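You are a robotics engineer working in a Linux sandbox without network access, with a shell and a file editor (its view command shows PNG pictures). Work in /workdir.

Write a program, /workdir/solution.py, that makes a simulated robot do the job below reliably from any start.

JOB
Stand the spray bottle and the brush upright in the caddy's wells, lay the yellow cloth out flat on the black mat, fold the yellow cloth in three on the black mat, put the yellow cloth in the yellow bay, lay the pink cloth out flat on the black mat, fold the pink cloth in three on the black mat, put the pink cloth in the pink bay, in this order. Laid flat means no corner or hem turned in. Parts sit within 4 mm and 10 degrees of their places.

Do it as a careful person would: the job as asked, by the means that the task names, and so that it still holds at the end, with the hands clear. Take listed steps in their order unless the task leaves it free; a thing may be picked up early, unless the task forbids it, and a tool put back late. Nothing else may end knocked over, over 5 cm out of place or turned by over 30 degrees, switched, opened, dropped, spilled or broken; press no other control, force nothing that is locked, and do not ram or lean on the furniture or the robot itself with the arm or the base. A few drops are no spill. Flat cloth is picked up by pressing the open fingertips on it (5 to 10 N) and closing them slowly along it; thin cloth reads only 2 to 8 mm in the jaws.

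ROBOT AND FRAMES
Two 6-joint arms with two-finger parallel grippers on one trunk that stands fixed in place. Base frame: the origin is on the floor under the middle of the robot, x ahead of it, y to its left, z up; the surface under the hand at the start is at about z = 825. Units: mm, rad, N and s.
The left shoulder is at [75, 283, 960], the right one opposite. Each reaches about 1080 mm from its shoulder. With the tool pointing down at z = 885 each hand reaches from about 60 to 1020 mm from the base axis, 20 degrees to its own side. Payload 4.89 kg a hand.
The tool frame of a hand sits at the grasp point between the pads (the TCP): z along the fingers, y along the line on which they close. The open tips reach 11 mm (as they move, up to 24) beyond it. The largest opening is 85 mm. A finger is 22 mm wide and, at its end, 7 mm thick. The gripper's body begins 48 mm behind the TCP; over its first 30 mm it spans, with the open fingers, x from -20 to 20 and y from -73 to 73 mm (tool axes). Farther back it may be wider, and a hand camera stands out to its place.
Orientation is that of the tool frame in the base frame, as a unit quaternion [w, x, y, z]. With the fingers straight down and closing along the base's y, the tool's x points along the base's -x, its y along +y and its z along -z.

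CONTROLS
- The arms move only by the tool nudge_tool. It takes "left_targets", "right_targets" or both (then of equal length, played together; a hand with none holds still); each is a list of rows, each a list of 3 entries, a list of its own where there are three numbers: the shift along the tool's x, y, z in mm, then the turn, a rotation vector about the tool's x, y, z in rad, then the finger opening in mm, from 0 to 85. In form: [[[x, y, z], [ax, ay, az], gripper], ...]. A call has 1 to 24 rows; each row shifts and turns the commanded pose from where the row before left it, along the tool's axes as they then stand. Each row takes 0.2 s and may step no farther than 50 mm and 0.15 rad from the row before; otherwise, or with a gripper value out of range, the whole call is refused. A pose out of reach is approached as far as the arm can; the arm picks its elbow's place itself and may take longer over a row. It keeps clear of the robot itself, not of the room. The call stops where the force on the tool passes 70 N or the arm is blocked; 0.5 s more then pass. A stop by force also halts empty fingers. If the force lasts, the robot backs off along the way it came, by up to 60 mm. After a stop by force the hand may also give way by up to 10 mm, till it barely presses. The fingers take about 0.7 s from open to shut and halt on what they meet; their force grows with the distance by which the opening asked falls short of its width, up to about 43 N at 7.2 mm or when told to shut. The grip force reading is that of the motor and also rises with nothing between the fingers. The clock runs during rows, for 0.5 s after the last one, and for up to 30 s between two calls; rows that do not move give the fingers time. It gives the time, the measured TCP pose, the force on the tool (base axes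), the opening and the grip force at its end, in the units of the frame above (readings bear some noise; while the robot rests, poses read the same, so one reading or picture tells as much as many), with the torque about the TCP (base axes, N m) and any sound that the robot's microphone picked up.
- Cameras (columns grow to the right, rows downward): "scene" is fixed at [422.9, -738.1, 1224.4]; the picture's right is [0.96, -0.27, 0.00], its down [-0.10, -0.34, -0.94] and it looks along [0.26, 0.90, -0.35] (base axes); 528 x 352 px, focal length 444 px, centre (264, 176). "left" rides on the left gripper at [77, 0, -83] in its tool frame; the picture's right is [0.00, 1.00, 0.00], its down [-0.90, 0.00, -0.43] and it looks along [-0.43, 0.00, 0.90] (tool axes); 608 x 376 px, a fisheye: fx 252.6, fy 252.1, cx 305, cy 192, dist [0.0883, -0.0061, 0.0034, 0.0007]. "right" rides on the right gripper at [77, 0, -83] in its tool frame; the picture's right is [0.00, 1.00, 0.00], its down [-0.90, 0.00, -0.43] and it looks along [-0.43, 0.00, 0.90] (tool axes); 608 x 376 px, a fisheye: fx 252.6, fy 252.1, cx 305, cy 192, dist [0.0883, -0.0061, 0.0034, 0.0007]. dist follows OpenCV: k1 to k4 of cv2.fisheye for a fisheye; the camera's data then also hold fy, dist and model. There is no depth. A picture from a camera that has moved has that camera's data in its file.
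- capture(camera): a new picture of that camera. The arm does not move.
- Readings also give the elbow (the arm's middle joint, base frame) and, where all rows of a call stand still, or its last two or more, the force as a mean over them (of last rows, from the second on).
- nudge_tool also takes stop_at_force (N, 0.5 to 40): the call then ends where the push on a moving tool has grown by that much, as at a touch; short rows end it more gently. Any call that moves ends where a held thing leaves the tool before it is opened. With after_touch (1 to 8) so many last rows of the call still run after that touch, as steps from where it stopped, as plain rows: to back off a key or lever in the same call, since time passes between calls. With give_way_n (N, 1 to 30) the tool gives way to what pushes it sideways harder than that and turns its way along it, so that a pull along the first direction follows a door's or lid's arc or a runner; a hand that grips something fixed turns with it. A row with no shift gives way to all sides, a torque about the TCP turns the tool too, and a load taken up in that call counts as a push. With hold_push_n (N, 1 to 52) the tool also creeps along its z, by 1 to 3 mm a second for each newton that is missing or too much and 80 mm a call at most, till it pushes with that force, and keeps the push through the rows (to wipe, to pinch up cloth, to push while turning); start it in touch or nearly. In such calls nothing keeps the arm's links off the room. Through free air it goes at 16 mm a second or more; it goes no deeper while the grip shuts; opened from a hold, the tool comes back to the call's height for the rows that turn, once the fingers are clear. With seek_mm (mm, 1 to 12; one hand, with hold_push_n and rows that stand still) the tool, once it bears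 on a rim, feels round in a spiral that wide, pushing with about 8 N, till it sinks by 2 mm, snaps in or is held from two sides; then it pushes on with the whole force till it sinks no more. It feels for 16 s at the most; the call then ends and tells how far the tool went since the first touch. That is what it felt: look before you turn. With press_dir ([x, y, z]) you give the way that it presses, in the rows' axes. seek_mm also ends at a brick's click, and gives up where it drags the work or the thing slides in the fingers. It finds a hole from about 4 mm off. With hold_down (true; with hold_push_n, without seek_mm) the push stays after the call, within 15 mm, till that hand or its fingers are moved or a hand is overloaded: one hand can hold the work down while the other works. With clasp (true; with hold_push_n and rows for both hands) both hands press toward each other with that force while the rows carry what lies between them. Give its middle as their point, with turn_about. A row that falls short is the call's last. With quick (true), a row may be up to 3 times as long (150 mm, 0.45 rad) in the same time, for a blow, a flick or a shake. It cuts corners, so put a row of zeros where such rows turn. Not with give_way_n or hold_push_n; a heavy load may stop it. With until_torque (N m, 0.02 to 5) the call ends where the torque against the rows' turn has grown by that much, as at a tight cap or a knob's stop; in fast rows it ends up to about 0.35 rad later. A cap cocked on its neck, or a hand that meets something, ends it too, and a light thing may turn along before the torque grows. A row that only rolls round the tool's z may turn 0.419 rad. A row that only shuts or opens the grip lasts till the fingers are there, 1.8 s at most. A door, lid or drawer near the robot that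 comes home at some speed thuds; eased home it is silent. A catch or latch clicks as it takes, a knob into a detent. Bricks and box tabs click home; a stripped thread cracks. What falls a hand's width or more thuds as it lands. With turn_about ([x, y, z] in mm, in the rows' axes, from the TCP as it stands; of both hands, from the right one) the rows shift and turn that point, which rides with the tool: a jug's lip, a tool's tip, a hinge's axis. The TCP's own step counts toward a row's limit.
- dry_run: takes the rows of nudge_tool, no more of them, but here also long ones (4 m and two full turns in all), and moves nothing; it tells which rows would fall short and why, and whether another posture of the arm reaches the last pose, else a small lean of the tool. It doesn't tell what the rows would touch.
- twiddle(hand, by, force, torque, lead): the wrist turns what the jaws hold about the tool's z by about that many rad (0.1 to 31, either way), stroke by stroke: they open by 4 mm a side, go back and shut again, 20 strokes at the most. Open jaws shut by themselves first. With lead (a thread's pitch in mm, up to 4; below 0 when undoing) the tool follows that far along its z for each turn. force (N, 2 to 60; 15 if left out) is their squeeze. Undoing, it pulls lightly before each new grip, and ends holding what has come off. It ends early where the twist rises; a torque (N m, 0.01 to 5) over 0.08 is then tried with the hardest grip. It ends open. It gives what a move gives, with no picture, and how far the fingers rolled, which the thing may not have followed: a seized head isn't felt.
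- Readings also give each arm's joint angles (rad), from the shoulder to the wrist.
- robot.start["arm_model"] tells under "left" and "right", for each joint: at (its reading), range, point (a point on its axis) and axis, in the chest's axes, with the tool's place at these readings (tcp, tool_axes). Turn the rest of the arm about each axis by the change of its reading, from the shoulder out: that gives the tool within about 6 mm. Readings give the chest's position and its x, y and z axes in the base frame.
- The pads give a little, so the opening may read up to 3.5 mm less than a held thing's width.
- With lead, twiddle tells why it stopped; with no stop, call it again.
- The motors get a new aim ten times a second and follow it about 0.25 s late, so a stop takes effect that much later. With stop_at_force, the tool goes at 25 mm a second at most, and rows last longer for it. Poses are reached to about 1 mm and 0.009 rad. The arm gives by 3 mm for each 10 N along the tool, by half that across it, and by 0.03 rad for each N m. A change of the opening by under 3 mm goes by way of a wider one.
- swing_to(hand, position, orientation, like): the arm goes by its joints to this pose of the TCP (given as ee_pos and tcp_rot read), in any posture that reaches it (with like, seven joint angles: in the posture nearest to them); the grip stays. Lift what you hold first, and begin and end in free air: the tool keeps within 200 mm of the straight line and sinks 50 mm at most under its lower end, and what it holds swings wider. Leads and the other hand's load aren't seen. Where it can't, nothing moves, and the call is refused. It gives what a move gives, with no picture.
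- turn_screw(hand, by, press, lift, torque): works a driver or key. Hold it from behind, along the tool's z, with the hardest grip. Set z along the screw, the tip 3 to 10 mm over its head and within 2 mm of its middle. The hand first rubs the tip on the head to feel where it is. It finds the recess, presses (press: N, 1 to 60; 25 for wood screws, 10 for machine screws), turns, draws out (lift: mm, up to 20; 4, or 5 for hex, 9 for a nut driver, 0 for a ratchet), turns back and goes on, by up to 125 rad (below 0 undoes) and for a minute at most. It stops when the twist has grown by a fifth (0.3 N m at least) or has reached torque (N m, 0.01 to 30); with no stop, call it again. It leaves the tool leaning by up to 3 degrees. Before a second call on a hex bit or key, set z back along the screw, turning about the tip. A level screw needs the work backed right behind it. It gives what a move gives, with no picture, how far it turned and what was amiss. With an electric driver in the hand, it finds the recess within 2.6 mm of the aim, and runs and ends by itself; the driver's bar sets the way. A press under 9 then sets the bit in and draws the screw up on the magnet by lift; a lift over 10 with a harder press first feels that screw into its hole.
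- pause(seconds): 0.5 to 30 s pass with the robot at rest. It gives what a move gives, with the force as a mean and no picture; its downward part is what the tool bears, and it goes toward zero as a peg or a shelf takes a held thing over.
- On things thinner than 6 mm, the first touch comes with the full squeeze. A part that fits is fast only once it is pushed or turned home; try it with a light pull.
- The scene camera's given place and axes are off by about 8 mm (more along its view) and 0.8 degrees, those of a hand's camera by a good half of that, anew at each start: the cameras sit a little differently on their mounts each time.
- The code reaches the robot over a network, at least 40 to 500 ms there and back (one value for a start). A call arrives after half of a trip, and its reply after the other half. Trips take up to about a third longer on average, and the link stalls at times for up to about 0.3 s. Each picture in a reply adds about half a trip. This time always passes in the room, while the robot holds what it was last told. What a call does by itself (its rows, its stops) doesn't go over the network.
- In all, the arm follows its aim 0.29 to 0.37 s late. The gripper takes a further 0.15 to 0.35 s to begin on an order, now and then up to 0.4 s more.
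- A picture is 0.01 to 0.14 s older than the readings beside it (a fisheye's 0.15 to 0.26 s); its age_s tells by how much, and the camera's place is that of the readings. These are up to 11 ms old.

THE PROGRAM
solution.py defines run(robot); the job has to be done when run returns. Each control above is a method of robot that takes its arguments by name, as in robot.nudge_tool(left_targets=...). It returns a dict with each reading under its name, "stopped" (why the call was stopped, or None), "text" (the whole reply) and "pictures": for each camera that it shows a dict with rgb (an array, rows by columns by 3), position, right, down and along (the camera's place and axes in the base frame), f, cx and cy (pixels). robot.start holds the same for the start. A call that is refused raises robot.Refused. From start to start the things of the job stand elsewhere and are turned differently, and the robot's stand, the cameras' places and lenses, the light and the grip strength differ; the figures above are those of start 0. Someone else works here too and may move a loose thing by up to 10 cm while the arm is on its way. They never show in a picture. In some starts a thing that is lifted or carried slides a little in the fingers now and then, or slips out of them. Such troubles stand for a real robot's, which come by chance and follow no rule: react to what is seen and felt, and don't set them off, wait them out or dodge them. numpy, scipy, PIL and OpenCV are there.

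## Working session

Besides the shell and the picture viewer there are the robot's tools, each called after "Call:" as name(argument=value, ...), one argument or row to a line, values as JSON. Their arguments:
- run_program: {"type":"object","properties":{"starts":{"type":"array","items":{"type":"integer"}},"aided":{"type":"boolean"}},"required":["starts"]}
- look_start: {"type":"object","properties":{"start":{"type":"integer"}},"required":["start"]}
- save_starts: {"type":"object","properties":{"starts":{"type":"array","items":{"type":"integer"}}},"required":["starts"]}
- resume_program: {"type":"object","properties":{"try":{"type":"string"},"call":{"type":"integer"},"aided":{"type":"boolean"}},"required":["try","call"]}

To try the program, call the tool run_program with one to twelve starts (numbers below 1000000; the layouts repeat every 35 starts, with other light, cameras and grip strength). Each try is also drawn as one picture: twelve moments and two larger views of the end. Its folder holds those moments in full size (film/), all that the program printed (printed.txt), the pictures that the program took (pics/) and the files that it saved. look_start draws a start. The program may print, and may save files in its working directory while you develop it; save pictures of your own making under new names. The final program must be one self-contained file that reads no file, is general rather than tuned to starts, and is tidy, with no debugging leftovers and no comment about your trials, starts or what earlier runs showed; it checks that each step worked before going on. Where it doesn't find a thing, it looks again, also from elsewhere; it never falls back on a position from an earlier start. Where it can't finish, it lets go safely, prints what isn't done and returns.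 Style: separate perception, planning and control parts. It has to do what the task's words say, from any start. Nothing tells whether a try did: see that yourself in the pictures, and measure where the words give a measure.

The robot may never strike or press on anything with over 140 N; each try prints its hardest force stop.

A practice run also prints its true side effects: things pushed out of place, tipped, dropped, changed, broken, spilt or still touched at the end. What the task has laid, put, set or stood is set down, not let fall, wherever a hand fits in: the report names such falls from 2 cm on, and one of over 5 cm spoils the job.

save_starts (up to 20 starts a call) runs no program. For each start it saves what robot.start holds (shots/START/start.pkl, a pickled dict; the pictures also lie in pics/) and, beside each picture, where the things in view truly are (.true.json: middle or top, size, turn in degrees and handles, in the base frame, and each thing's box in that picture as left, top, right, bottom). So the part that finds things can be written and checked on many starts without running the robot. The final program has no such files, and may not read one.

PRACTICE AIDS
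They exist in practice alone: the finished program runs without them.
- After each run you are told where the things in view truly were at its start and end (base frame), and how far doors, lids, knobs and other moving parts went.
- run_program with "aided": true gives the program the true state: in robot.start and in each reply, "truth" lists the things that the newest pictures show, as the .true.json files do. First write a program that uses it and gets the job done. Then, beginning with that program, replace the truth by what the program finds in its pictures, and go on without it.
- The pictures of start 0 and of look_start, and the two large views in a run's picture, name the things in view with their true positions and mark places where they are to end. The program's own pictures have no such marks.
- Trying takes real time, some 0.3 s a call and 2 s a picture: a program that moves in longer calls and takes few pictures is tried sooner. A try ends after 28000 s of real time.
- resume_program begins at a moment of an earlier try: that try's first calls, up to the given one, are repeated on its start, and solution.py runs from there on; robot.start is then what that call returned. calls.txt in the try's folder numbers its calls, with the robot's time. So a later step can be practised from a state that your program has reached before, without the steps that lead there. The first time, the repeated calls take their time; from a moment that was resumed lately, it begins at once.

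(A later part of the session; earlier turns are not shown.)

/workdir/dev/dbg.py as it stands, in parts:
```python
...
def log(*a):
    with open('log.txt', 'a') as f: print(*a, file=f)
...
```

Call:
run_program(
  starts=[1051,1052,1053,1055,1059,1061,1063,1066,1069,1073,1078,1083],
  aided=true,
)

```text
start 1051: the program ran to its end; ended at 286 s after 116 calls; force stops 0; side effects: none; picture: runs/017_start1051/film.png
truly, at the start (base frame, mm): screen spray bottle middle [706.0, 159.0, 882.0], turned 34.0 degrees; dusting brush middle [610.0, 263.0, 867.0], turned -74.0 degrees; yellow cloth middle [748.0, 250.0, 841.0]; black mat top [541.0, 42.0, 827.0], turned -135.0 degrees; yellow bay top [749.0, -92.0, 829.0], turned -45.0 degrees; pink cloth middle [935.0, 130.0, 841.0]; pink bay top [834.0, -177.0, 829.0], turned -45.0 degrees; cleaning caddy middle [774.0, -152.0, 841.0], turned -45.0 degrees
truly, at the end (base frame, mm): screen spray bottle middle [629.0, -211.0, 886.0], turned 37.0 degrees; dusting brush middle [715.0, -297.0, 871.0], turned -74.0 degrees; yellow cloth middle [577.0, 22.0, 830.0]; black mat top [541.0, 42.0, 827.0], turned -135.0 degrees; yellow bay top [749.0, -92.0, 829.0], turned -45.0 degrees; pink cloth middle [935.0, 130.0, 841.0]; pink bay top [834.0, -177.0, 829.0], turned -45.0 degrees; cleaning caddy middle [774.0, -152.0, 841.0], turned -45.0 degrees; folded blue t-shirt middle [572.0, 528.0, 771.0], turned -44.0 degrees; folded blue t-shirt middle [567.0, 528.0, 750.0], turned -46.0 degrees
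truly, parts that move: screw box lid turns from 0 (shut) to 185 (open) degrees: 125.6 at the start, 125.6 to 125.6 on the way, 125.6 at the end

start 1052: the program ran to its end; ended at 828 s after 414 calls; force stops 0; side effects: none; picture: runs/017_start1052/film.png
truly, at the start (base frame, mm): screen spray bottle middle [639.0, 230.0, 882.0], turned -74.0 degrees; dusting brush middle [819.0, 333.0, 867.0], turned -11.0 degrees; yellow cloth middle [748.0, 250.0, 841.0]; black mat top [541.0, 42.0, 827.0], turned -135.0 degrees; yellow bay top [749.0, -93.0, 829.0], turned -45.0 degrees; pink cloth middle [950.0, 84.0, 843.0]; pink bay top [834.0, -177.0, 829.0], turned -45.0 degrees; folded blue t-shirt middle [572.0, 528.0, 771.0], turned -44.0 degrees; folded blue t-shirt middle [567.0, 528.0, 750.0], turned -46.0 degrees; cleaning caddy middle [774.0, -152.0, 841.0], turned -45.0 degrees
truly, at the end (base frame, mm): screen spray bottle middle [630.0, -213.0, 886.0], turned -104.0 degrees; dusting brush middle [714.0, -297.0, 871.0], turned -11.0 degrees; yellow cloth middle [757.0, -101.0, 835.0]; black mat top [541.0, 42.0, 827.0], turned -135.0 degrees; yellow bay top [749.0, -93.0, 829.0], turned -45.0 degrees; pink cloth middle [536.0, 3.0, 831.0]; pink bay top [834.0, -178.0, 829.0], turned -45.0 degrees; folded blue t-shirt middle [572.0, 528.0, 771.0], turned -44.0 degrees; folded blue t-shirt middle [567.0, 528.0, 750.0], turned -46.0 degrees; cleaning caddy middle [774.0, -152.0, 841.0], turned -45.0 degrees
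truly, parts that move: screw box lid turns from 0 (shut) to 185 (open) degrees: 125.6 at the start, 125.6 to 125.6 on the way, 125.6 at the end

start 1053: the program ran to its end; ended at 824 s after 382 calls; force stops 0; side effects: none; picture: runs/017_start1053/film.png
truly, at the start (base frame, mm): screen spray bottle middle [646.0, 227.0, 882.0], turned 84.0 degrees; dusting brush middle [802.0, 297.0, 867.0], turned -33.0 degrees; yellow cloth middle [748.0, 250.0, 841.0]; black mat top [541.0, 42.0, 827.0], turned -135.0 degrees; yellow bay top [749.0, -92.0, 829.0], turned -45.0 degrees; pink cloth middle [914.0, 121.0, 842.0]; pink bay top [834.0, -177.0, 829.0], turned -45.0 degrees; cleaning caddy middle [774.0, -152.0, 841.0], turned -45.0 degrees; folded blue t-shirt middle [572.0, 528.0, 771.0], turned -44.0 degrees; folded blue t-shirt middle [567.0, 528.0, 750.0], turned -46.0 degrees
truly, at the end (base frame, mm): screen spray bottle middle [629.0, -213.0, 886.0], turned 42.0 degrees; dusting brush middle [714.0, -297.0, 871.0], turned 4.0 degrees; yellow cloth middle [751.0, -99.0, 835.0]; black mat top [541.0, 42.0, 827.0], turned -135.0 degrees; yellow bay top [749.0, -92.0, 829.0], turned -45.0 degrees; pink cloth middle [844.0, -183.0, 837.0]; pink bay top [834.0, -177.0, 829.0], turned -45.0 degrees; cleaning caddy middle [774.0, -152.0, 841.0], turned -45.0 degrees; folded blue t-shirt middle [572.0, 528.0, 771.0], turned -44.0 degrees; mains cord plug middle [1122.0, -290.0, 832.0], turned -135.0 degrees; screw box lid middle [926.0, -579.0, 855.0], turned to 125.6 degrees (shut 0.0, open 185.0)
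truly, parts that move: screw box lid turns from 0 (shut) to 185 (open) degrees: 125.6 at the start, 125.6 to 125.6 on the way, 125.6 at the end

start 1055: the program ran to its end; ended at 438 s after 217 calls; force stops 0; side effects: none; picture: runs/017_start1055/film.png
truly, at the start (base frame, mm): screen spray bottle middle [716.0, 141.0, 882.0], turned 107.0 degrees; dusting brush middle [675.0, 360.0, 867.0], turned -29.0 degrees; yellow cloth middle [748.0, 250.0, 841.0]; black mat top [541.0, 42.0, 827.0], turned -135.0 degrees; yellow bay top [749.0, -92.0, 829.0], turned -45.0 degrees; pink cloth middle [889.0, 95.0, 842.0]; pink bay top [834.0, -177.0, 829.0], turned -45.0 degrees; folded blue t-shirt middle [572.0, 528.0, 771.0], turned -44.0 degrees; folded blue t-shirt middle [567.0, 528.0, 750.0], turned -46.0 degrees; cleaning caddy middle [774.0, -152.0, 841.0], turned -45.0 degrees
truly, at the end (base frame, mm): screen spray bottle middle [629.0, -211.0, 886.0], turned 97.0 degrees; dusting brush middle [713.0, -297.0, 871.0], turned -29.0 degrees; yellow cloth middle [540.0, 8.0, 835.0]; black mat top [541.0, 42.0, 827.0], turned -135.0 degrees; yellow bay top [749.0, -92.0, 829.0], turned -45.0 degrees; pink cloth middle [889.0, 95.0, 842.0]; pink bay top [833.0, -177.0, 829.0], turned -45.0 degrees; folded blue t-shirt middle [572.0, 528.0, 771.0], turned -44.0 degrees; folded blue t-shirt middle [567.0, 528.0, 750.0], turned -46.0 degrees; cleaning caddy middle [774.0, -152.0, 841.0], turned -45.0 degrees
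truly, parts that move: screw box lid turns from 0 (shut) to 185 (open) degrees: 125.6 at the start, 125.6 to 125.6 on the way, 125.6 at the end

start 1059: the program ran to its end; ended at 535 s after 277 calls; force stops 0; side effects: none; picture: runs/017_start1059/film.png
truly, at the start (base frame, mm): screen spray bottle middle [709.0, 161.0, 882.0], turned 96.0 degrees; dusting brush middle [638.0, 284.0, 867.0], turned -43.0 degrees; yellow cloth middle [748.0, 250.0, 841.0]; black mat top [541.0, 42.0, 827.0], turned -135.0 degrees; yellow bay top [749.0, -93.0, 829.0], turned -45.0 degrees; pink cloth middle [907.0, 78.0, 843.0]; pink bay top [834.0, -177.0, 829.0], turned -45.0 degrees; cleaning caddy middle [774.0, -152.0, 841.0], turned -45.0 degrees; folded blue t-shirt middle [572.0, 528.0, 771.0], turned -44.0 degrees; folded blue t-shirt middle [567.0, 528.0, 750.0], turned -46.0 degrees
truly, at the end (base frame, mm): screen spray bottle middle [629.0, -213.0, 886.0], turned 146.0 degrees; dusting brush middle [714.0, -296.0, 871.0], turned 47.0 degrees; yellow cloth middle [749.0, -96.0, 835.0]; black mat top [541.0, 42.0, 827.0], turned -135.0 degrees; yellow bay top [749.0, -93.0, 829.0], turned -45.0 degrees; pink cloth middle [837.0, -181.0, 835.0]; pink bay top [834.0, -178.0, 829.0], turned -45.0 degrees; cleaning caddy middle [774.0, -152.0, 841.0], turned -45.0 degrees; folded blue t-shirt middle [572.0, 528.0, 771.0], turned -44.0 degrees; mains cord plug middle [1122.0, -291.0, 832.0], turned -135.0 degrees; folded blue t-shirt middle [567.0, 528.0, 750.0], turned -46.0 degrees; screw box lid middle [926.0, -580.0, 855.0], turned to 125.6 degrees (shut 0.0, open 185.0)
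truly, parts that move: screw box lid turns from 0 (shut) to 185 (open) degrees: 125.6 at the start, 125.6 to 125.6 on the way, 125.6 at the end

start 1061: the program ran to its end; ended at 627 s after 278 calls; force stops 0; side effects: none; picture: runs/017_start1061/film.png
truly, at the start (base frame, mm): screen spray bottle middle [637.0, 266.0, 882.0], turned 76.0 degrees; dusting brush middle [776.0, 317.0, 867.0], turned -39.0 degrees; yellow cloth middle [784.0, 215.0, 841.0]; black mat top [576.0, 6.0, 827.0], turned -135.0 degrees; yellow bay top [784.0, -128.0, 829.0], turned -45.0 degrees; pink cloth middle [978.0, 82.0, 842.0]; pink bay top [869.0, -213.0, 829.0], turned -45.0 degrees; folded blue t-shirt middle [607.0, 492.0, 771.0], turned -44.0 degrees; folded blue t-shirt middle [603.0, 493.0, 750.0], turned -46.0 degrees; cleaning caddy middle [810.0, -187.0, 841.0], turned -45.0 degrees
truly, at the end (base frame, mm): screen spray bottle middle [664.0, -247.0, 886.0], turned 77.0 degrees; dusting brush middle [749.0, -333.0, 871.0], turned -39.0 degrees; yellow cloth middle [789.0, -133.0, 835.0]; black mat top [576.0, 6.0, 827.0], turned -135.0 degrees; yellow bay top [784.0, -128.0, 829.0], turned -45.0 degrees; pink cloth middle [608.0, -18.0, 831.0]; pink bay top [869.0, -213.0, 829.0], turned -45.0 degrees; folded blue t-shirt middle [607.0, 492.0, 771.0], turned -44.0 degrees; folded blue t-shirt middle [603.0, 493.0, 750.0], turned -46.0 degrees; cleaning caddy middle [810.0, -188.0, 841.0], turned -45.0 degrees
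truly, parts that move: screw box lid turns from 0 (shut) to 185 (open) degrees: 125.6 at the start, 125.6 to 125.6 on the way, 125.6 at the end

start 1063: the program ran to its end; ended at 475 s after 225 calls; force stops 0; side effects: none; picture: runs/017_start1063/film.png
truly, at the start (base frame, mm): screen spray bottle middle [625.0, 274.0, 882.0], turned -68.0 degrees; dusting brush middle [849.0, 312.0, 867.0], turned -11.0 degrees; yellow cloth middle [748.0, 250.0, 841.0]; black mat top [541.0, 42.0, 827.0], turned -135.0 degrees; yellow bay top [749.0, -93.0, 829.0], turned -45.0 degrees; pink cloth middle [930.0, 112.0, 843.0]; pink bay top [834.0, -177.0, 829.0], turned -45.0 degrees; cleaning caddy middle [774.0, -152.0, 841.0], turned -45.0 degrees; folded blue t-shirt middle [572.0, 528.0, 771.0], turned -44.0 degrees; folded blue t-shirt middle [567.0, 528.0, 750.0], turned -46.0 degrees
truly, at the end (base frame, mm): screen spray bottle middle [632.0, -214.0, 886.0], turned -87.0 degrees; dusting brush middle [717.0, -299.0, 871.0], turned -11.0 degrees; yellow cloth middle [528.0, 51.0, 831.0]; black mat top [541.0, 42.0, 827.0], turned -135.0 degrees; yellow bay top [750.0, -94.0, 829.0], turned -45.0 degrees; pink cloth middle [930.0, 112.0, 843.0]; pink bay top [835.0, -178.0, 829.0], turned -45.0 degrees; folded blue t-shirt middle [572.0, 528.0, 771.0], turned -44.0 degrees; folded blue t-shirt middle [567.0, 528.0, 750.0], turned -46.0 degrees; cleaning caddy middle [776.0, -153.0, 841.0], turned -45.0 degrees
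truly, parts that move: screw box lid turns from 0 (shut) to 185 (open) degrees: 125.6 at the start, 125.6 to 125.6 on the way, 125.6 at the end

start 1066: the program ran to its end; ended at 625 s after 316 calls; force stops 0; side effects: none; picture: runs/017_start1066/film.png
truly, at the start (base frame, mm): screen spray bottle middle [658.0, 270.0, 882.0], turned -89.0 degrees; dusting brush middle [683.0, 370.0, 867.0], turned -68.0 degrees; yellow cloth middle [784.0, 285.0, 841.0]; black mat top [576.0, 77.0, 827.0], turned -135.0 degrees; yellow bay top [784.0, -57.0, 829.0], turned -45.0 degrees; pink cloth middle [975.0, 185.0, 844.0]; pink bay top [869.0, -142.0, 829.0], turned -45.0 degrees
truly, at the end (base frame, mm): screen spray bottle middle [665.0, -178.0, 886.0], turned -90.0 degrees; dusting brush middle [749.0, -262.0, 871.0], turned -68.0 degrees; yellow cloth middle [788.0, -57.0, 834.0]; black mat top [576.0, 77.0, 827.0], turned -135.0 degrees; yellow bay top [784.0, -57.0, 829.0], turned -45.0 degrees; pink cloth middle [616.0, 21.0, 831.0]; pink bay top [869.0, -142.0, 829.0], turned -45.0 degrees; cleaning caddy middle [810.0, -117.0, 841.0], turned -45.0 degrees; folded blue t-shirt middle [607.0, 563.0, 771.0], turned -44.0 degrees; folded blue t-shirt middle [603.0, 564.0, 750.0], turned -46.0 degrees
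truly, parts that move: screw box lid turns from 0 (shut) to 185 (open) degrees: 125.6 at the start, 125.6 to 125.6 on the way, 125.6 at the end

start 1069: the program ran to its end; ended at 703 s after 311 calls; force stops 0; side effects: none; picture: runs/017_start1069/film.png
truly, at the start (base frame, mm): screen spray bottle middle [595.0, 283.0, 882.0], turned -142.0 degrees; dusting brush middle [649.0, 344.0, 867.0], turned -38.0 degrees; yellow cloth middle [748.0, 250.0, 841.0]; black mat top [541.0, 42.0, 827.0], turned -135.0 degrees; yellow bay top [749.0, -93.0, 829.0], turned -45.0 degrees; pink cloth middle [948.0, 134.0, 842.0]; pink bay top [834.0, -177.0, 829.0], turned -45.0 degrees; cleaning caddy middle [774.0, -152.0, 841.0], turned -45.0 degrees; folded blue t-shirt middle [572.0, 528.0, 771.0], turned -44.0 degrees; folded blue t-shirt middle [567.0, 528.0, 750.0], turned -46.0 degrees
truly, at the end (base frame, mm): screen spray bottle middle [630.0, -213.0, 886.0], turned -162.0 degrees; dusting brush middle [714.0, -297.0, 871.0], turned -38.0 degrees; yellow cloth middle [754.0, -108.0, 837.0]; black mat top [541.0, 42.0, 827.0], turned -135.0 degrees; yellow bay top [749.0, -93.0, 829.0], turned -45.0 degrees; pink cloth middle [557.0, 29.0, 829.0]; pink bay top [834.0, -178.0, 829.0], turned -45.0 degrees; folded blue t-shirt middle [572.0, 528.0, 771.0], turned -44.0 degrees; folded blue t-shirt middle [567.0, 528.0, 750.0], turned -46.0 degrees; cleaning caddy middle [774.0, -152.0, 841.0], turned -45.0 degrees
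truly, parts that move: screw box lid turns from 0 (shut) to 185 (open) degrees: 125.6 at the start, 125.6 to 125.6 on the way, 125.6 at the end

start 1073: the program ran to its end; ended at 728 s after 360 calls; force stops 0; side effects: none; picture: runs/017_start1073/film.png
truly, at the start (base frame, mm): screen spray bottle middle [723.0, 162.0, 882.0], turned -130.0 degrees; dusting brush middle [646.0, 318.0, 867.0], turned -58.0 degrees; yellow cloth middle [748.0, 250.0, 841.0]; black mat top [541.0, 42.0, 827.0], turned -135.0 degrees; yellow bay top [749.0, -93.0, 829.0], turned -45.0 degrees; pink cloth middle [947.0, 136.0, 841.0]; pink bay top [834.0, -177.0, 829.0], turned -45.0 degrees; cleaning caddy middle [774.0, -152.0, 841.0], turned -45.0 degrees; folded blue t-shirt middle [572.0, 528.0, 771.0], turned -44.0 degrees; folded blue t-shirt middle [567.0, 528.0, 750.0], turned -46.0 degrees
truly, at the end (base frame, mm): screen spray bottle middle [630.0, -213.0, 886.0], turned -71.0 degrees; dusting brush middle [714.0, -297.0, 871.0], turned -88.0 degrees; yellow cloth middle [753.0, -114.0, 839.0]; black mat top [541.0, 42.0, 827.0], turned -135.0 degrees; yellow bay top [749.0, -93.0, 829.0], turned -45.0 degrees; pink cloth middle [554.0, 7.0, 830.0]; pink bay top [834.0, -178.0, 829.0], turned -45.0 degrees; folded blue t-shirt middle [572.0, 528.0, 771.0], turned -44.0 degrees; cleaning caddy middle [774.0, -152.0, 841.0], turned -45.0 degrees; folded blue t-shirt middle [567.0, 528.0, 750.0], turned -46.0 degrees
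truly, parts that move: screw box lid turns from 0 (shut) to 185 (open) degrees: 125.6 at the start, 125.6 to 125.6 on the way, 125.6 at the end

start 1078: the program ran to its end; ended at 738 s after 299 calls; force stops 0; side effects: none; picture: runs/017_start1078/film.png
truly, at the start (base frame, mm): screen spray bottle middle [709.0, 247.0, 882.0], turned -106.0 degrees; dusting brush middle [694.0, 308.0, 867.0], turned -52.0 degrees; yellow cloth middle [819.0, 250.0, 841.0]; black mat top [612.0, 42.0, 827.0], turned -135.0 degrees; yellow bay top [820.0, -93.0, 829.0], turned -45.0 degrees; pink cloth middle [979.0, 136.0, 841.0]; pink bay top [904.0, -177.0, 829.0], turned -45.0 degrees; folded blue t-shirt middle [643.0, 528.0, 771.0], turned -44.0 degrees; cleaning caddy middle [845.0, -152.0, 841.0], turned -45.0 degrees; folded blue t-shirt middle [638.0, 528.0, 750.0], turned -46.0 degrees
truly, at the end (base frame, mm): screen spray bottle middle [700.0, -213.0, 886.0], turned -106.0 degrees; dusting brush middle [785.0, -298.0, 871.0], turned -72.0 degrees; yellow cloth middle [588.0, 65.0, 832.0]; black mat top [612.0, 42.0, 827.0], turned -135.0 degrees; yellow bay top [820.0, -93.0, 829.0], turned -45.0 degrees; pink cloth middle [979.0, 136.0, 841.0]; pink bay top [904.0, -178.0, 829.0], turned -45.0 degrees; folded blue t-shirt middle [643.0, 528.0, 771.0], turned -44.0 degrees; folded blue t-shirt middle [638.0, 528.0, 750.0], turned -46.0 degrees; cleaning caddy middle [845.0, -152.0, 841.0], turned -45.0 degrees
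truly, parts that move: screw box lid turns from 0 (shut) to 185 (open) degrees: 125.6 at the start, 125.6 to 125.6 on the way, 125.6 at the end

start 1083: the program ran to its end; ended at 639 s after 309 calls; force stops 0; side effects: none; picture: runs/017_start1083/film.png
truly, at the start (base frame, mm): screen spray bottle middle [630.0, 239.0, 882.0], turned -24.0 degrees; dusting brush middle [671.0, 336.0, 867.0], turned -14.0 degrees; yellow cloth middle [748.0, 250.0, 841.0]; black mat top [541.0, 42.0, 827.0], turned -135.0 degrees; yellow bay top [749.0, -93.0, 829.0], turned -45.0 degrees; pink cloth middle [943.0, 122.0, 844.0]; pink bay top [834.0, -177.0, 829.0], turned -45.0 degrees; cleaning caddy middle [774.0, -152.0, 841.0], turned -45.0 degrees; folded blue t-shirt middle [572.0, 528.0, 771.0], turned -44.0 degrees; folded blue t-shirt middle [567.0, 528.0, 750.0], turned -46.0 degrees
truly, at the end (base frame, mm): screen spray bottle middle [628.0, -212.0, 886.0], turned -45.0 degrees; dusting brush middle [713.0, -297.0, 871.0], turned -24.0 degrees; yellow cloth middle [754.0, -98.0, 836.0]; black mat top [541.0, 42.0, 827.0], turned -135.0 degrees; yellow bay top [748.0, -93.0, 829.0], turned -45.0 degrees; pink cloth middle [500.0, 69.0, 836.0]; pink bay top [833.0, -178.0, 829.0], turned -45.0 degrees; folded blue t-shirt middle [572.0, 528.0, 771.0], turned -44.0 degrees; folded blue t-shirt middle [567.0, 528.0, 750.0], turned -46.0 degrees; cleaning caddy middle [774.0, -152.0, 841.0], turned -45.0 degrees
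truly, parts that move: screw box lid turns from 0 (shut) to 185 (open) degrees: 125.6 at the start, 125.6 to 125.6 on the way, 125.6 at the end
```

```bash
cd /workdir && cat > dev/lg.sh <<'E'
#!/bin/bash
# lg.sh run start... : compact cloth log
r=$1; shift
for s in "$@"; do echo -n "== $s: "; sed -n '/CLOTH/,$p' runs/${r}_start$s/log.txt | grep -v 'caddyfit\|CADDY\| shut\| trailed\| laid\|stripfit\| flipped\| over \| bedded' | sed -E 's/wall [0-9]*//; s/^view ([0-9]+).*/#\1/; s/ t [0-9.]+ ([lr] )/ \1/; s/array|np.float64//g; s/\.([] ,])/\1/g; s/[(),]//g; s/ +/ /g; s/\[ /[/g; s/^SLIDE.*/SL/; s/^ pinched/p/; s/^BOX (\[[^]]*\]) (\[[^]]*\]) [-0-9.]+ (\[[^]]*\]) (\[[^]]*\]) ([0-9.]+) cr ([0-9]+) A 0?/B\3\4 m\5 c\6 /; s/ [lr] w/ /g; s/^ taut ([0-9]+).*/T\1/; s/^(HEM|ONE|DIAG|SECOND) \[\[?[-0-9 ]*\]/\1/' | cut -c1-${W:-70} | tr '\n' ';'; echo; done
E
chmod +x dev/lg.sh; dev/lg.sh 017 1051 1052 1053 1055 1059 1061
```

```text
== 1051: CLOTH yellow;#5;ONE 0.6 0.0;p 2.8 ;#6;DIAG 0.95 d 242 [-1 -0] QQ 0.0;p 2.9 ;T248;#7;SECOND 0.83 d 195 [0 1] PP 0.0;p 2.7 ;T197;#8;B[1 3 13 4][90 94 74 92] m16.7 c291 .960;SL;#9;B[1 3 2 6][84 95 93 88] m6.0 c0 .996;SL;#10;B[2 2 2 3][82 96 95 89] m2.5 c0 1.006;FLAT True t 253.5 ;p 2.9 2.2 ;#11;#12;FOLDED [51 13] [165 247] 10.2 7.2 True;FAILED the cloth lies out of reach;end t 285.2 ;
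== 1052: CLOTH yellow;#5;ONE 0.64 0.0;p 2.6 ;#6;SECOND 0.61 d 175 [-0 -1] QP 0.0;p 2.8 ;T174;#7;#8;HEM 0.95 [108 6] 0.83] [0 1] PP;p 1.6 2.9 ;T219;#9;#10;B[5 4 -4 1][87 92 95 74] m12.3 c89 .940;SL;#11;#12;B[7 1 -2 -1][87 95 92 59] m9.5 c0 .944;SL;#13;#14;B[2 2 -3 1][95 89 93 80] m9.9 c0 .966;SL;#15;B[4 0 -2 0][93 97 94 63] m8.7 c0 .949;SL;#16;#17;B[2 2 -3 0][97 97 93 87] m8.5 c0 .971;SL;#18;#19;B[3 0 -2 0][98 97 94 86] m8.6 c0 .958;SL;#20;#21;B[2 2 -3 0][96 97 95 80] m8.1 c0 .976;HEM 0.94 [110 -116] 0.97] [1 0] PP;p 2.3 2.0 ;T202;#22;B[3 2 11 3][96 77 84 68] m12.8 c5 .969;SL;#23;B[3 3 4 3][98 79 94 62] m4.9 c0 1.006;FLAT True t 350.0 ;p 2.8 2.9 ;#24;FOLDED [36 11] [167 251] -0.8 6.8 True;p 2.9 3.0 ;#25;#26;FOLDED [-2 10] [90 255] -0.7 3.7 True;STRIP 36.0 0.12;p 3.6 2.1 ;#27;AGAIN [12 11] [80 253] 4.9;STRIP 36.0 0.12;p 6.4 7.4 ;INBAY [11.8 0.2] [76 248] 0.3;NUDGE;INBAY [11.3 -0.2] [76 249] -0.0;DONE yellow t 466.3 ;CLOTH pink;#28;#29;ONE 0.87 6.0;p 2.7 ;#30;#31;DIAG 0.72 d 240 [-1 -0] QQ 0.0;p 2.4 ;T251;#32;SECOND 0.96 d 201 [0 1] PP 0.0;p 2.3 ;T208;#33;B[0 2 0 3][81 95 45 76] m14.8 c13 .934;SL;#34;B[1 1 1 2][93 98 93 84] m3.4 c0 1.001;FLAT True t 579.6 ;p 2.8 2.7 ;#35;FOLDED [29 1] [169 249] -0.2 3.7 True;p 1.9 2.5 ;#36;#37;FOLDED [-8 -1] [92 255] -0.7 8.5 True;STRIP 24.0 0.12;p 1.4 1.7 ;#38;#39;AGAIN [-8 -2] [88 256] 5.3;STRIP 24.0 0.12; !! SHORT stopped in row 2 right hand: the held thing left the tool; t;stopped in row 2 right hand: the held thing left the tool; the command;p 2.1 0.0 ;#40;#41;AGAIN [2 -2] [84 255] 6.3;STRIP 24.0 0.12;p 2.1 2.3 ;#42;#43;AGAIN [-7 -5] [93 254] 5.5;#44;HEM 0.9 [-22 -105] 0.88] [1 0] PP;p 0.0 2.6 ;RETRY left 0.83 1;p 2.6 ;T209;#46;ONE 0.97 0.0;p 2.4 ;#47;SECOND 0.93 d 183 [-0 -1] QP 0.0;p 6.4 ;T193;#48;#49;FAILED time;end t 828.1 ;
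== 1053: CLOTH yellow;#5;ONE 0.64 0.0;p 2.5 ;#6;DIAG 0.45 d 237 [-1 -0] QQ 0.0;p 3.7 ;T248;#7;SECOND 0.91 d 186 [0 1] PP 0.0;p 2.3 ;T189;#8;B[5 6 5 13][53 75 95 97] m32.0 c205 .939;SL;#9;B[7 3 3 2][48 93 97 91] m12.9 c0 .989;SL;#10;B[3 4 2 3][55 90 96 92] m3.3 c0 1.012;FLAT True t 248.1 ;p 2.4 2.0 ;#11;FOLDED [28 7] [170 249] -1.1 5.9 True;p 2.4 2.5 ;#12;#13;FOLDED [-16 8] [82 258] -3.2 8.4 True;STRIP 36.0 0.12;p 3.3 2.2 ;#14;AGAIN [-34 13] [87 253] 13.7;STRIP 36.0 0.12;p 5.9 3.1 ;INBAY [9.7 -5.9] [85 250] 4.3;NUDGE;INBAY [9.4 -5.5] [87 251] 4.4;DONE yellow t 379.6 ;CLOTH pink;#15;#16;ONE 0.89 0.0;p 2.5 ;#17;DIAG 0.8 d 221 [-1 -0] QQ 0.0;p 2.4 ;T249;#18;SECOND 0.95 d 200 [0 1] PP 0.0;p 2.3 ;T205;#19;B[1 4 3 -8][93 93 37 84] m24.9 c0 .908;SL;#20;B[2 2 8 -4][94 96 73 85] m12.6 c0 .952;SL;#21;B[-2 3 0 -2][95 97 70 83] m10.2 c0 .944;SL;#22;B[-1 2 6 -2][91 95 89 91] m8.8 c0 .965;SL;#23;B[-2 3 2 -2][96 96 74 87] m9.3 c0 .953;SL;#24;B[-1 2 6 -2][93 96 89 89] m7.4 c0 .971;SL;#25;B[-2 3 1 -2][92 97 78 81] m8.7 c0 .952;HEM 0.78 [101 -99] 0.97] [1 0] PP;p 2.2 2.1 ;T190;#26;#27;B[-1 8 6 1][96 88 38 91] m16.2 c0 .944;SL;#28;#29;B[0 3 11 1][96 95 88 88] m13.0 c0 .982;SL;#30;#31;B[-2 4 4 0][91 92 74 87] m8.6 c0 .962;SL;#32;#33;B[-1 3 8 0][94 95 91 92] m9.3 c0 .980;SL;#34;#35;B[-2 4 4 0][0 94 75 93] m7.6 c0 .961;UNROLL -1 -1 False;#36;#37;B[-1 4 4 0][93 93 81 89] m7.9 c0 .957;SL;#38;#39;B[-1 3 9 0][93 95 91 93] m9.6 c0 .979;FLAT False t 686.3 ;p 2.4 1.5 ;#40;FOLDED [47 2] [170 244] -8.5 11.2 False;p 2.4 2.4 ;#41;FOLDED [-31 11] [78 245] 0.2 20.7 False;STRIP 24.0 0.12;p 2.7 3.0 ;#42;#43;AGAIN [-35 13] [75 252] 38.5;STRIP 24.0 0.12;p 4.3 3.2 ;INBAY [6.5 -0.7] [68 249] -0.6;NUDGE;INBAY [6.6 -1.4] [70 248] -2.7;DONE pink t 823.8 ;end t 823.8 ;
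== 1055: CLOTH yellow;#5;ONE 0.66 0.0;p 3.1 ;#6;DIAG 0.78 d 227 [-1 -0] QQ 0.0;p 2.8 ;T247;#7;SECOND 0.97 d 184 [0 1] PP 0.0;p 3.0 ;T196;#8;HEM 0.97 [83 -87] 0.93] [-0 -1] PP;p 2.1 2.5 ;T207;#9;B[-2 3 1 6][0 94 69 70] m12.5 c385 .916;SL;#10;B[2 0 3 2][84 94 74 91] m4.6 c0 .991;FLAT True t 249.3 ;p 2.5 2.4 ;#11;#12;FOLDED [46 8] [169 249] -3.3 4.1 True;p 2.8 2.3 ;#13;FOLDED [-22 16] [83 251] 7.5 8.5 True;STRIP 24.0 0.12;p 1.2 2.3 ;#14;#15;AGAIN [-27 13] [90 250] 10.2;STRIP 24.0 0.12;p 1.8 1.7 ;#16;#17;AGAIN [-30 15] [89 251] 8.7;STRIP 24.0 0.12; !! SHORT stopped in row 3 right hand: the held thing left the tool; t;stopped in row 3 right hand: the held thing left the tool; the command;p 3.2 0.3 ;#18;#19;AGAIN [-25 16] [89 251] 8.8;#20;HEM 0.94 [5 -85] 0.9] [-0 -1] PP; !! SHORT stopped in row 2 left hand: the held thing left the tool; th;stopped in row 2 left hand: the held thing left the tool; the commande;p 0.0 0.0 ;RETRY left 0.84 1;p 2.5 ;RETRY right 0.6 1;p 2.8 ;T174;#23;FAILED time;end t 437.9 ;
== 1059: CLOTH yellow;#5;ONE 0.67 0.0;p 2.4 ;#6;DIAG 0.55 d 236 [-1 -0] QQ 0.0;p 2.9 ;T248;#7;SECOND 0.96 d 190 [0 1] PP 0.0;p 1.2 ;T201;#8;B[1 0 1 8][97 98 85 70] m13.4 c156 .952;SL;#9;B[2 1 -1 3][95 98 80 81] m3.8 c0 .985;FLAT True t 219.5 ;p 2.8 3.0 ;#10;FOLDED [31 10] [168 246] -8.1 13.6 False;p 2.7 2.8 ;#11;FOLDED [-25 16] [79 255] -15.3 4.5 True;STRIP 30.0 0.12;p 3.1 3.9 ;INBAY [4.7 -4.3] [75 250] -3.9;NUDGE;INBAY [4.3 -4.4] [75 250] -3.8;DONE yellow t 305.1 ;CLOTH pink;#12;#13;ONE 0.93 0.0;p 2.3 ;#14;DIAG 0.74 d 237 [-1 -0] QQ 0.0;p 1.9 ;T248;#15;SECOND 0.96 d 198 [1 0] PP 0.0;p 2.0 ;T202;#16;B[2 10 2 0][85 7 75 96] m11.9 c104 .979;UNROLL 1 -1 True;#17;#18;B[6 -8 8 -11][92 56 76 45] m9.5 c436 .922;SL;#19;B[1 0 4 -2][91 88 78 80] m2.6 c0 1.007;FLAT True t 421.7 ;p 2.8 2.9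 ;#20;#21;FOLDED [55 -12] [155 247] -8.9 4.5 True;p 2.7 2.9 ;#22;FOLDED [24 -1] [85 252] -12.9 7.2 True;STRIP 36.0 0.12;p 3.2 2.1 ;#23;AGAIN [43 -3] [85 249] 13.3;STRIP 36.0 0.12;p 3.5 3.1 ;INBAY [4.7 1.2] [84 249] -1.7;NUDGE;INBAY [4 1.2] [85 249] -1.0;DONE pink t 534.5 ;end t 534.5 ;
== 1061: CLOTH yellow;#5;ONE 0.66 0.0;p 2.9 ;#6;DIAG 0.64 d 235 [-1 -0] QQ 0.0;p 2.9 ;T247;#7;SECOND 0.96 d 192 [0 1] PP 0.0;p 2.3 ;T193;#8;B[0 1 -10 5][94 95 44 70] m17.5 c429 .877;SL;#9;B[3 -1 2 4][97 97 96 86] m9.5 c25 .979;SL;#10;B[1 0 1 4][98 98 96 88] m4.0 c0 .999;FLAT True t 251.1 ;p 2.6 2.2 ;#11;#12;FOLDED [31 5] [158 246] 1.4 6.2 True;p 2.9 2.7 ;#13;FOLDED [-25 5] [93 247] 0.0 8.8 True;STRIP 36.0 0.04;p 4.3 3.2 ;INBAY [5 -1.9] [85 248] -0.7;NUDGE;INBAY [4.9 -1.7] [86 248] -0.7;DONE yellow t 355.3 ;CLOTH pink;#14;#15;ONE 0.94 12.0;p 2.8 ;#16;DIAG 0.81 d 238 [-1 -0] QQ 0.0;p 2.7 ;T250;#17;SECOND 0.97 d 198 [0 1] PP 0.0;p 2.1 ;T204;#18;HEM 0.76 [91 -98] 0.88] [-0 -1] PP;p 2.1 2.8 ;T209;#19;B[-4 4 2 2][5 93 54 90] m13.1 c419 .934;UNROLL -1 -1 False;#20;B[-4 4 2 2][3 93 60 92] m12.7 c524 .936;UNROLL -1 -1 True;#21;B[-5 5 2 2][16 93 67 92] m10.6 c424 .944;HEM 0.92 [119 96] 0.66] [0 1] PP;p 1.9 2.6 ;T225; !! SHORT stopped in row 3 left hand: the held thing left the tool; th;stopped in row 3 left hand: the held thing left the tool; the commande;#22;#23;B[1 5 3 0][0 95 2 88] m17.5 c101 .909;SL;#24;#25;B[3 0 7 -3][81 96 17 88] m9.7 c138 .952;UNROLL 1 1 False;#26;#27;B[2 0 10 -3][86 98 29 89] m10.4 c197 .948;UNROLL 1 1 True;#28;B[-5 4 -5 0][57 97 16 91] m9.1 c326 .906;FLAT False t 602.0 ;p 2.8 2.7 ;#29;FOLDED [52 -0] [167 239] -11.6 11.5 False;FAILED the cloth lies out of reach;end t 626.9 ;
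```

```bash
cd /workdir && dev/lg.sh 017 1063 1066 1069 1073 1078 1083 | sed 's/;stopped in row[^;]*//g; s/#[0-9]*;#/#/g; s/!! SHORT stopped in row/!!/g'
```

```text
== 1063: CLOTH yellow;#5;ONE 0.63 0.0;p 2.2 ;#6;DIAG 0.88 d 241 [-1 -0] QQ 0.0;p 2.3 ;T248;#7;SECOND 0.94 d 194 [0 1] PP 0.0;p 2.2 ;T197;#8;B[3 4 11 1][45 85 52 94] m23.3 c422 .908;SL;#9;B[1 5 0 8][50 85 48 84] m10.3 c12 .962;SL;#10;B[3 3 0 2][30 85 96 89] m2.2 c0 1.004;SL;#11;B[3 2 1 2][32 84 95 92] m2.0 c0 1.003;SL;#12;B[3 2 0 2][29 88 94 87] m2.5 c0 1.002;UNROLL -1 -1 False;#13;B[7 2 0 2][36 86 94 94] m4.7 c0 .996;SL;#14;B[2 3 0 3][54 85 95 93] m3.0 c0 1.003;HEM 0.92 [91 109] 0.95] [0 1] PP;p 3.1 3.0 ;T208;#16;B[2 3 2 5][62 81 87 89] m5.7 c12 .980;FLAT True t 337.7 ;p 3.0 2.8 ;#18;FOLDED [31 1] [168 246] -1.0 3.7 True;p 2.5 2.8 ;#20;FOLDED [-9 2] [83 251] -1.5 18.1 False;STRIP 30.0 0.04;p 3.7 1.6 ;#21;AGAIN [-14 5] [92 250] 18.7;STRIP 30.0 0.04;p 1.3 2.2 ;#22;AGAIN [-15 3] [92 247] 18.9;STRIP 30.0 0.04;p 1.9 2.4 ;#24;AGAIN [-14 -3] [91 245] 17.6;#25;FAILED time;end t 474.4 ;
== 1066: CLOTH yellow;#7;ONE 0.63 0.0;p 2.6 ;#8;DIAG 0.74 d 231 [-1 -0] QQ 0.0;p 2.5 ;T249;#9;SECOND 0.97 d 193 [0 1] PP 0.0;p 2.6 ;T200;#10;B[0 3 1 6][89 89 93 87] m6.9 c0 .984;SL;#11;B[0 1 2 4][92 95 89 88] m4.8 c0 .999;FLAT True t 246.8 ;p 2.6 2.4 ;#13;FOLDED [29 0] [170 246] -4.2 10.9 True;p 2.6 2.9 ;#14;FOLDED [-50 11] [82 257] 5.5 5.1 True;STRIP 36.0 0.04;p 3.1 3.7 ;INBAY [4.8 0.3] [78 250] -5.0;NUDGE;INBAY [4.6 0.3] [78 250] -5.0;DONE yellow t 340.0 ;CLOTH pink;#16;ONE 0.8 8.0;p 2.7 ;#17;DIAG 0.86 d 255 [-1 -0] QQ 0.0;p 2.3 ;T248;#18;SECOND 0.89 d 197 [0 1] PP 0.0;p 1.9 ;T204;#19;B[0 4 10 7][98 82 6 8] m21.8 c305 .903;SL;#21;B[1 2 14 4][95 95 1 13] m21.2 c172 .940;UNROLL 1 1 True;#23;B[-8 6 -10 11][66 95 40 7] m18.5 c114 .911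;UNROLL -1 1 False;#24;B[-7 6 -11 26][64 96 41 44] m23.8 c615 .887;SL;#26;B[1 2 1 4][91 0 60 43] m2.7 c0 1.008;UNROLL 1 -1 False;#27;B[1 3 0 4][88 90 73 44] m3.4 c0 1.012;SL;#28;B[1 3 1 3][89 93 64 50] m2.4 c0 1.016;HEM 0.89 [101 -100] 0.94] [-0 -1] PP;p 1.9 1.4 ;T225; !! 3 right hand: the held thing left the tool; t; the command;#30;B[-14 13 -1 6][39 65 64 0] m18.3 c752 .888;SL;#32;B[-5 1 5 0][27 63 75 18] m12.9 c588 .876;UNROLL -1 -1 False;#34;B[-7 0 5 0][0 61 81 17] m16.0 c333 .876;UNROLL -1 1 False;#36;B[-7 1 5 2][0 60 78 41] m17.1 c334 .874;UNROLL -1 -1 False;#38;B[-8 1 5 2][0 61 79 34] m17.5 c314 .873;FLAT False t 598.0 ;p 2.6 2.8 ;#40;FOLDED [79 -5] [165 225] 12.6 10.8 False;FAILED the cloth lies out of reach;end t 624.8 ;
== 1069: CLOTH yellow;#5;ONE 0.65 0.0;p 2.6 ;#6;DIAG 0.71 d 231 [-1 -0] QQ 0.0;p 1.9 ;T245;#7;SECOND 0.94 d 188 [0 1] PP 0.0;p 2.5 ;T198;#8;HEM 0.94 [-99 -84] 0.96] [-0 -1] PP;p 2.2 2.1 ;T196;#9;B[28 2 7 3][6 64 51 80] m20.2 c1577 .899;SL;#10;B[14 3 -2 7][20 68 89 81] m12.4 c1012 .901;UNROLL -1 -1 True;#11;B[-4 9 -4 7][96 64 95 76] m6.3 c0 .952;SL;#12;B[1 2 2 1][95 82 95 73] m2.7 c0 .989;FLAT True t 293.2 ;p 2.6 2.3 ;#14;FOLDED [30 -9] [164 248] 8.1 10.1 True;p 2.8 2.3 ;#16;FOLDED [-43 -19] [80 252] 3.5 9.1 True;STRIP 36.0 0.12;p 3.1 6.9 ;INBAY [11.2 -1.7] [71 238] 1.2;NUDGE;INBAY [-0 -2] [93 239] 0.5;DONE yellow t 395.7 ;CLOTH pink;#18;ONE 0.93 2.0;p 2.2 ;#20;#21;SECOND 0.63 d 171 [1 0] PP 0.0;p 2.2 ;T190;#23;ONE 0.96 0.0;p 1.9 ;#25;SECOND 0.9 d 157 [1 0] PP 0.0;p 2.5 ; !! GAP 1 t 547.7; !! GAP 5 t 551.4;T175;#26;ONE 0.79 0.0;p 2.6 ;#28;SECOND 0.6 d 195 [-1 -0] PP 0.0;p 2.3 ;T216;#30;HEM 0.83 [-7 -146] 0.96] [1 0] PP;p 2.0 2.4 ;T216;#32;B[16 -9 20 0][3 92 66 83] m18.8 c155 .877;SL;#33;B[7 -5 0 7][5 89 87 74] m16.1 c246 .865;FAILED time;end t 702.4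 ;
== 1073: CLOTH yellow;#5;ONE 0.65 0.0;p 2.8 ;#6;DIAG 0.81 d 220 [-1 -0] QQ 0.0;p 2.6 ;T248;#7;SECOND 0.96 d 181 [0 1] PP 0.0;p 2.2 ;T197;#8;HEM 0.9 [83 -87] 0.89] [1 0] PP;p 2.8 2.5 ;T197;#9;B[1 7 2 3][97 79 85 96] m7.5 c0 .994;SL;#10;B[2 2 1 2][92 91 89 97] m2.0 c0 1.005;FLAT True t 265.4 ;p 2.9 2.3 ;#11;FOLDED [40 -1] [169 249] -2.4 2.6 True;p 2.4 2.2 ;#12;FOLDED [-14 4] [89 252] -6.1 13.6 False;STRIP 36.0 0.04;p 3.5 2.4 ;#14;AGAIN [-7 0] [84 253] 12.2;STRIP 36.0 0.04;p 3.9 2.7 ;#15;AGAIN [1 2] [77 251] 11.2;STRIP 36.0 0.04;p 3.3 4.1 ;INBAY None;DONE yellow t 402.7 ;CLOTH pink;#17;ONE 0.69 18.0;p 2.4 ;#18;SECOND 0.72 d 141 [-0 -1] QP 14.0;p 2.1 ;T162;#20;B[-1 24 6 3][91 48 0 95] m22.9 c215 .915;SL;#22;B[4 2 11 -1][89 53 0 90] m17.9 c524 .940;UNROLL 1 1 False;#23;B[3 2 14 -1][95 50 67 92] m17.3 c472 .938;SL;#24;B[0 2 4 1][96 91 69 96] m3.0 c0 1.012;FLAT True t 512.1 ;p 2.4 2.1 ;#25;FOLDED [38 -8] [169 251] -4.7 4.6 True;p 2.5 2.4 ;#26;FOLDED [-2 -5] [86 253] -4.8 4.9 True;STRIP 24.0 0.04;p 1.9 2.5 ;#27;AGAIN [7 -4] [82 255] 3.4;STRIP 24.0 0.04;p 2.0 2.6 ;#28;AGAIN [13 -8] [79 255] 4.1;STRIP 24.0 0.04;p 1.9 1.6 ;#29;AGAIN [-2 -6] [85 253] 7.3;#30;HEM 0.62 [20 -115] 0.83] [1 0] PP; !! 2 right hand: the held thing left the tool; t; the command;p 2.4 0.1 ;RETRY right 0.73 1;p 3.7 ;T209;#32;HEM 0.81 [120 -108] 0.72] [1 0] PP;p 0.0 2.7 ;RETRY left 0.77 1;p 2.9 ;T216;#35;FAILED time;end t 727.8 ;
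== 1078: CLOTH yellow;#7;ONE 0.61 0.0;p 2.4 ;#8;DIAG 0.98 d 232 [-1 -0] QQ 0.0;p 2.0 ;T247;#9;SECOND 0.9 d 189 [0 1] PP 0.0;p 2.1 ;T196;#10;B[2 3 3 6][90 94 71 76] m7.5 c0 .968;SL;#11;B[2 4 -1 5][96 93 70 84] m4.7 c0 .984;FLAT True t 299.2 ; !! 2 right hand: the held thing left the tool; t; the command;p 2.3 0.0 ;p 2.2 ;#13;FOLDED [47 -0] [170 243] 7.9 12.2 False;p 2.6 2.3 ;#15;FOLDED [-26 -7] [74 248] 12.4 13.2 False;STRIP 24.0 0.04;p 2.4 0.2 ;#16;AGAIN [-24 -7] [72 249] 10.7;STRIP 24.0 0.04;p 2.4 0.0 ;#17;AGAIN [-23 -7] [73 250] 10.8;STRIP 24.0 0.04;p 2.5 0.0 ;#18;AGAIN [-20 -7] [72 248] 10.0;#19;HEM 0.82 [-3 -111] 0.85] [1 0] PP;p 2.8 2.3 ;T212;#20;B[4 11 4 3][82 54 20 72] m11.2 c120 .978;UNROLL 1 1 False;#21;B[3 9 7 3][85 58 75 81] m10.2 c188 .966;SL;#23;B[6 0 5 1][85 96 44 77] m4.8 c0 1.002;SL;#25;B[3 1 3 1][73 97 56 78] m2.5 c0 1.008;FLAT True t 563.1 ;p 2.3 2.2 ;#26;FOLDED [18 -2] [168 248] -1.4 6.7 True;p 2.3 2.8 ;#27;FOLDED [-46 3] [84 257] 5.6 7.0 True;STRIP 24.0 0.04;p 1.6 1.8 ;#29;AGAIN [-38 0] [79 256] 4.0;STRIP 24.0 0.04;p 1.5 1.7 ;#31;AGAIN [-36 -0] [83 254] 4.9;STRIP 24.0 0.04;p 2.2 0.1 ;#32;AGAIN [-34 1] [81 254] 3.6;#34;FAILED time;end t 736.7 ;
== 1083: CLOTH yellow;#5;ONE 0.67 0.0;p 3.1 ;#6;DIAG 0.53 d 229 [-1 -0] QQ 0.0;p 2.5 ;T250;#7;SECOND 0.97 d 195 [0 1] PP 0.0;p 2.1 ;T191;#8;B[3 1 3 6][93 96 84 82] m6.6 c0 .987;SL;#9;B[3 1 3 3][92 95 84 91] m3.1 c0 .998;FLAT True t 232.5 ;p 3.1 2.6 ;#11;FOLDED [43 15] [166 249] 5.8 8.6 True;p 2.8 2.8 ;#13;FOLDED [6 10] [89 253] 5.7 5.7 True;STRIP 36.0 0.04;p 3.3 4.0 ;INBAY None;DONE yellow t 328.6 ;CLOTH pink;#15;ONE 0.86 4.0;p 3.0 ;#16;DIAG 0.78 d 218 [-1 -0] QQ 0.0;p 2.5 ;T236;#17;SECOND 0.99 d 204 [1 0] PP 0.0;p 2.2 ;T205;#18;B[1 13 1 0][92 71 88 89] m12.0 c64 .985;SL;#19;B[1 2 4 0][90 72 89 90] m3.8 c0 1.001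;FLAT True t 432.1 ;p 2.3 3.0 ;#20;FOLDED [54 5] [160 247] -6.2 8.2 True;p 3.1 2.8 ;#21;FOLDED [2 13] [84 253] 1.7 7.2 True;STRIP 24.0 0.04;p 3.4 1.9 ;#23;AGAIN [5 12] [89 252] 9.9;STRIP 24.0 0.04;p 3.6 0.6 ;#24;AGAIN [-18 14] [97 254] 32.3;STRIP 24.0 0.04;p 1.6 1.9 ;#25;AGAIN [-27 15] [108 251] 44.9;#26;HEM 0.58 [-13 -89] 0.87] [-0 -1] PP;p 3.1 2.2 ;T190;#27;HEM 0.78 [78 -12] 0.84] [0 1] PP; !! GAP 9 t 593.9; !! GAP 10 t 602.6;p 3.1 0.0 ;RETRY right 0.53 1; !! GAP 9 t 613.1; !! GAP 9 t 616.7;p 1.3 ; !! GAP 8 t 617.9;T155; !! GAP -1 t 620.7; !! GAP 0 t 625.0; !! GAP 1 t 626.4; !! GAP 1 t 628.2; !! GAP 4 t 631.8;#29;FAILED time;end t 638.5 ;
```

```bash
cd /workdir && cat > dev/pick.py <<'E'
import sys,cv2,numpy as np
# pick.py run size cols  start:k,k,k ...
run,sz,cols=sys.argv[1],int(sys.argv[2]),int(sys.argv[3]); ims=[]
for a in sys.argv[4:]:
    s,ks=a.split(':')
    for k in ks.split(','):
        im=cv2.imread(f'runs/{run}_start{s}/top_{int(k):02d}.jpg'); n=im.shape[0]; c=int(n*0.2)
        im=cv2.resize(im[c:n-c,c:n-c],(sz,sz),interpolation=cv2.INTER_AREA); cv2.putText(im,f'{s}:{k}',(2,13),0,0.45,(255,255,255),1); ims.append(im)
while len(ims)%cols: ims.append(0*ims[0])
cv2.imwrite('/tmp/a.png',np.vstack([np.hstack(ims[k:k+cols]) for k in range(0,len(ims),cols)]))
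E
python3 dev/pick.py 017 235 6 1051:10,12 1052:24,26 1053:11,13 1055:12,13 1059:10,11,21,22 1061:12,13 1063:18,20 1066:13,14 1069:14,16 1073:11,12 1083:11,13
```

```text
(no output)
```

View /tmp/a.png

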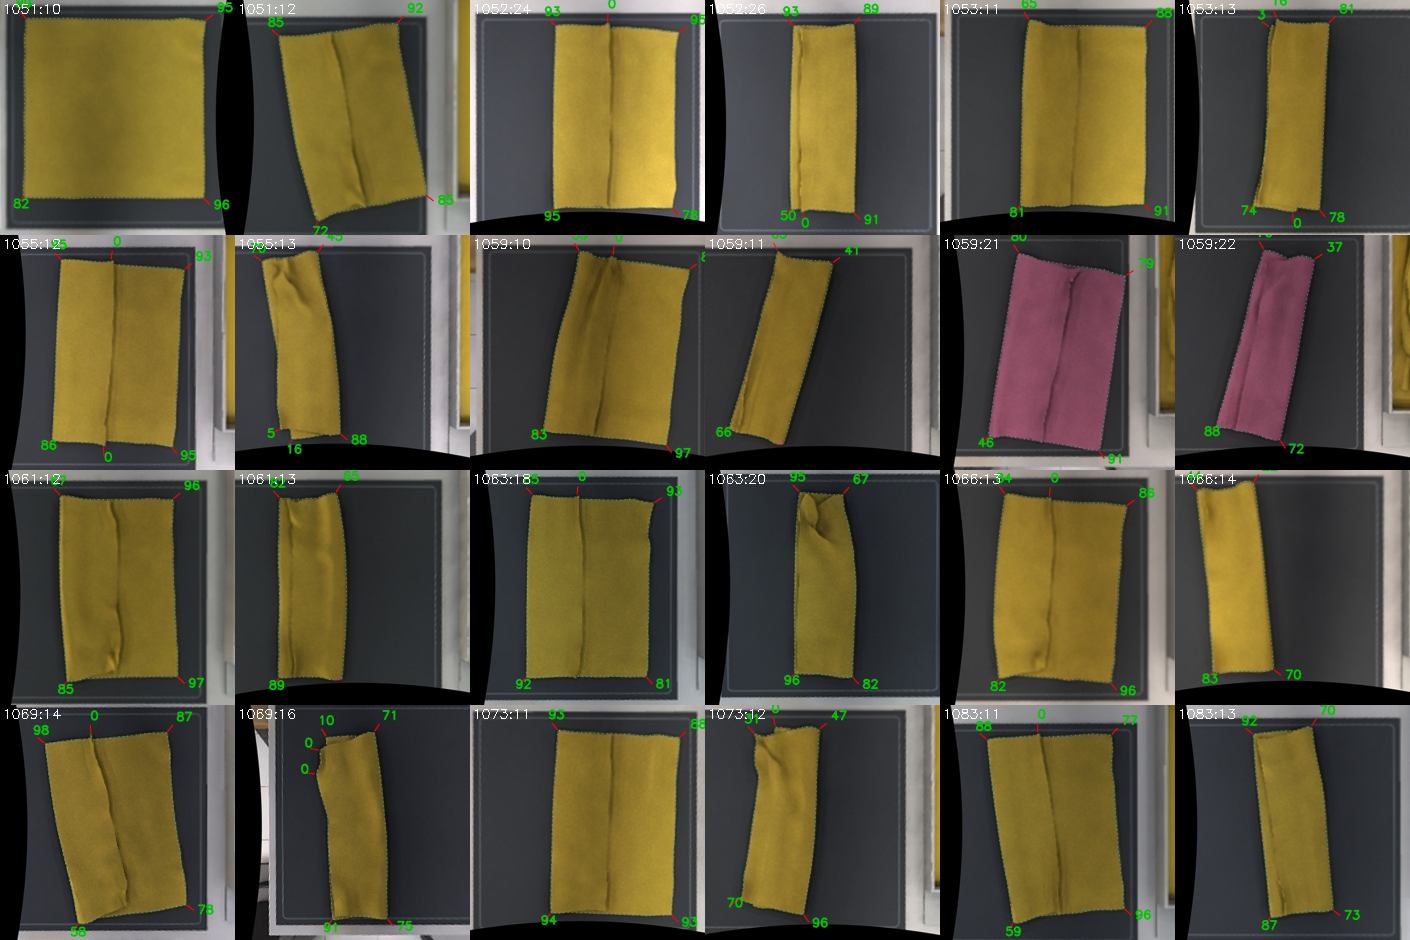

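```bash
cd /workdir && python3 - <<'E'
import cv2,numpy as np,glob
rows=[]
for s in (1052,1053,1059,1061,1066,1069,1073,1083):
    d=f'runs/017_start{s}/'; fs=sorted(glob.glob(d+'s*.jpg'),key=lambda f:int(f.split('/s')[-1].split('_')[0]))
    idx=[i for i,f in enumerate(fs) if 'l_carry' in f]
    for i in idx[:2 if s==1059 else 1]:
        n=int(fs[i].split('/s')[-1].split('_')[0]); b=min((f for f in glob.glob(d+'bay*.png') if int(f.split('bay')[-1][:-4])>n),key=lambda f:int(f.split('bay')[-1][:-4]))
        ims=[cv2.resize(cv2.imread(fs[i+k])[30:,40:260],(147,160)) for k in (-2,-1,0,1,2,3)]
        bay=cv2.resize(cv2.imread(b)[25:165,130:480],(400,160)); cv2.putText(bay,str(s),(2,13),0,0.5,(255,0,0),1)
        rows.append(np.hstack(ims+[bay]))
cv2.imwrite('/tmp/a.png',np.vstack(rows))
E
```

```text
(no output)
```

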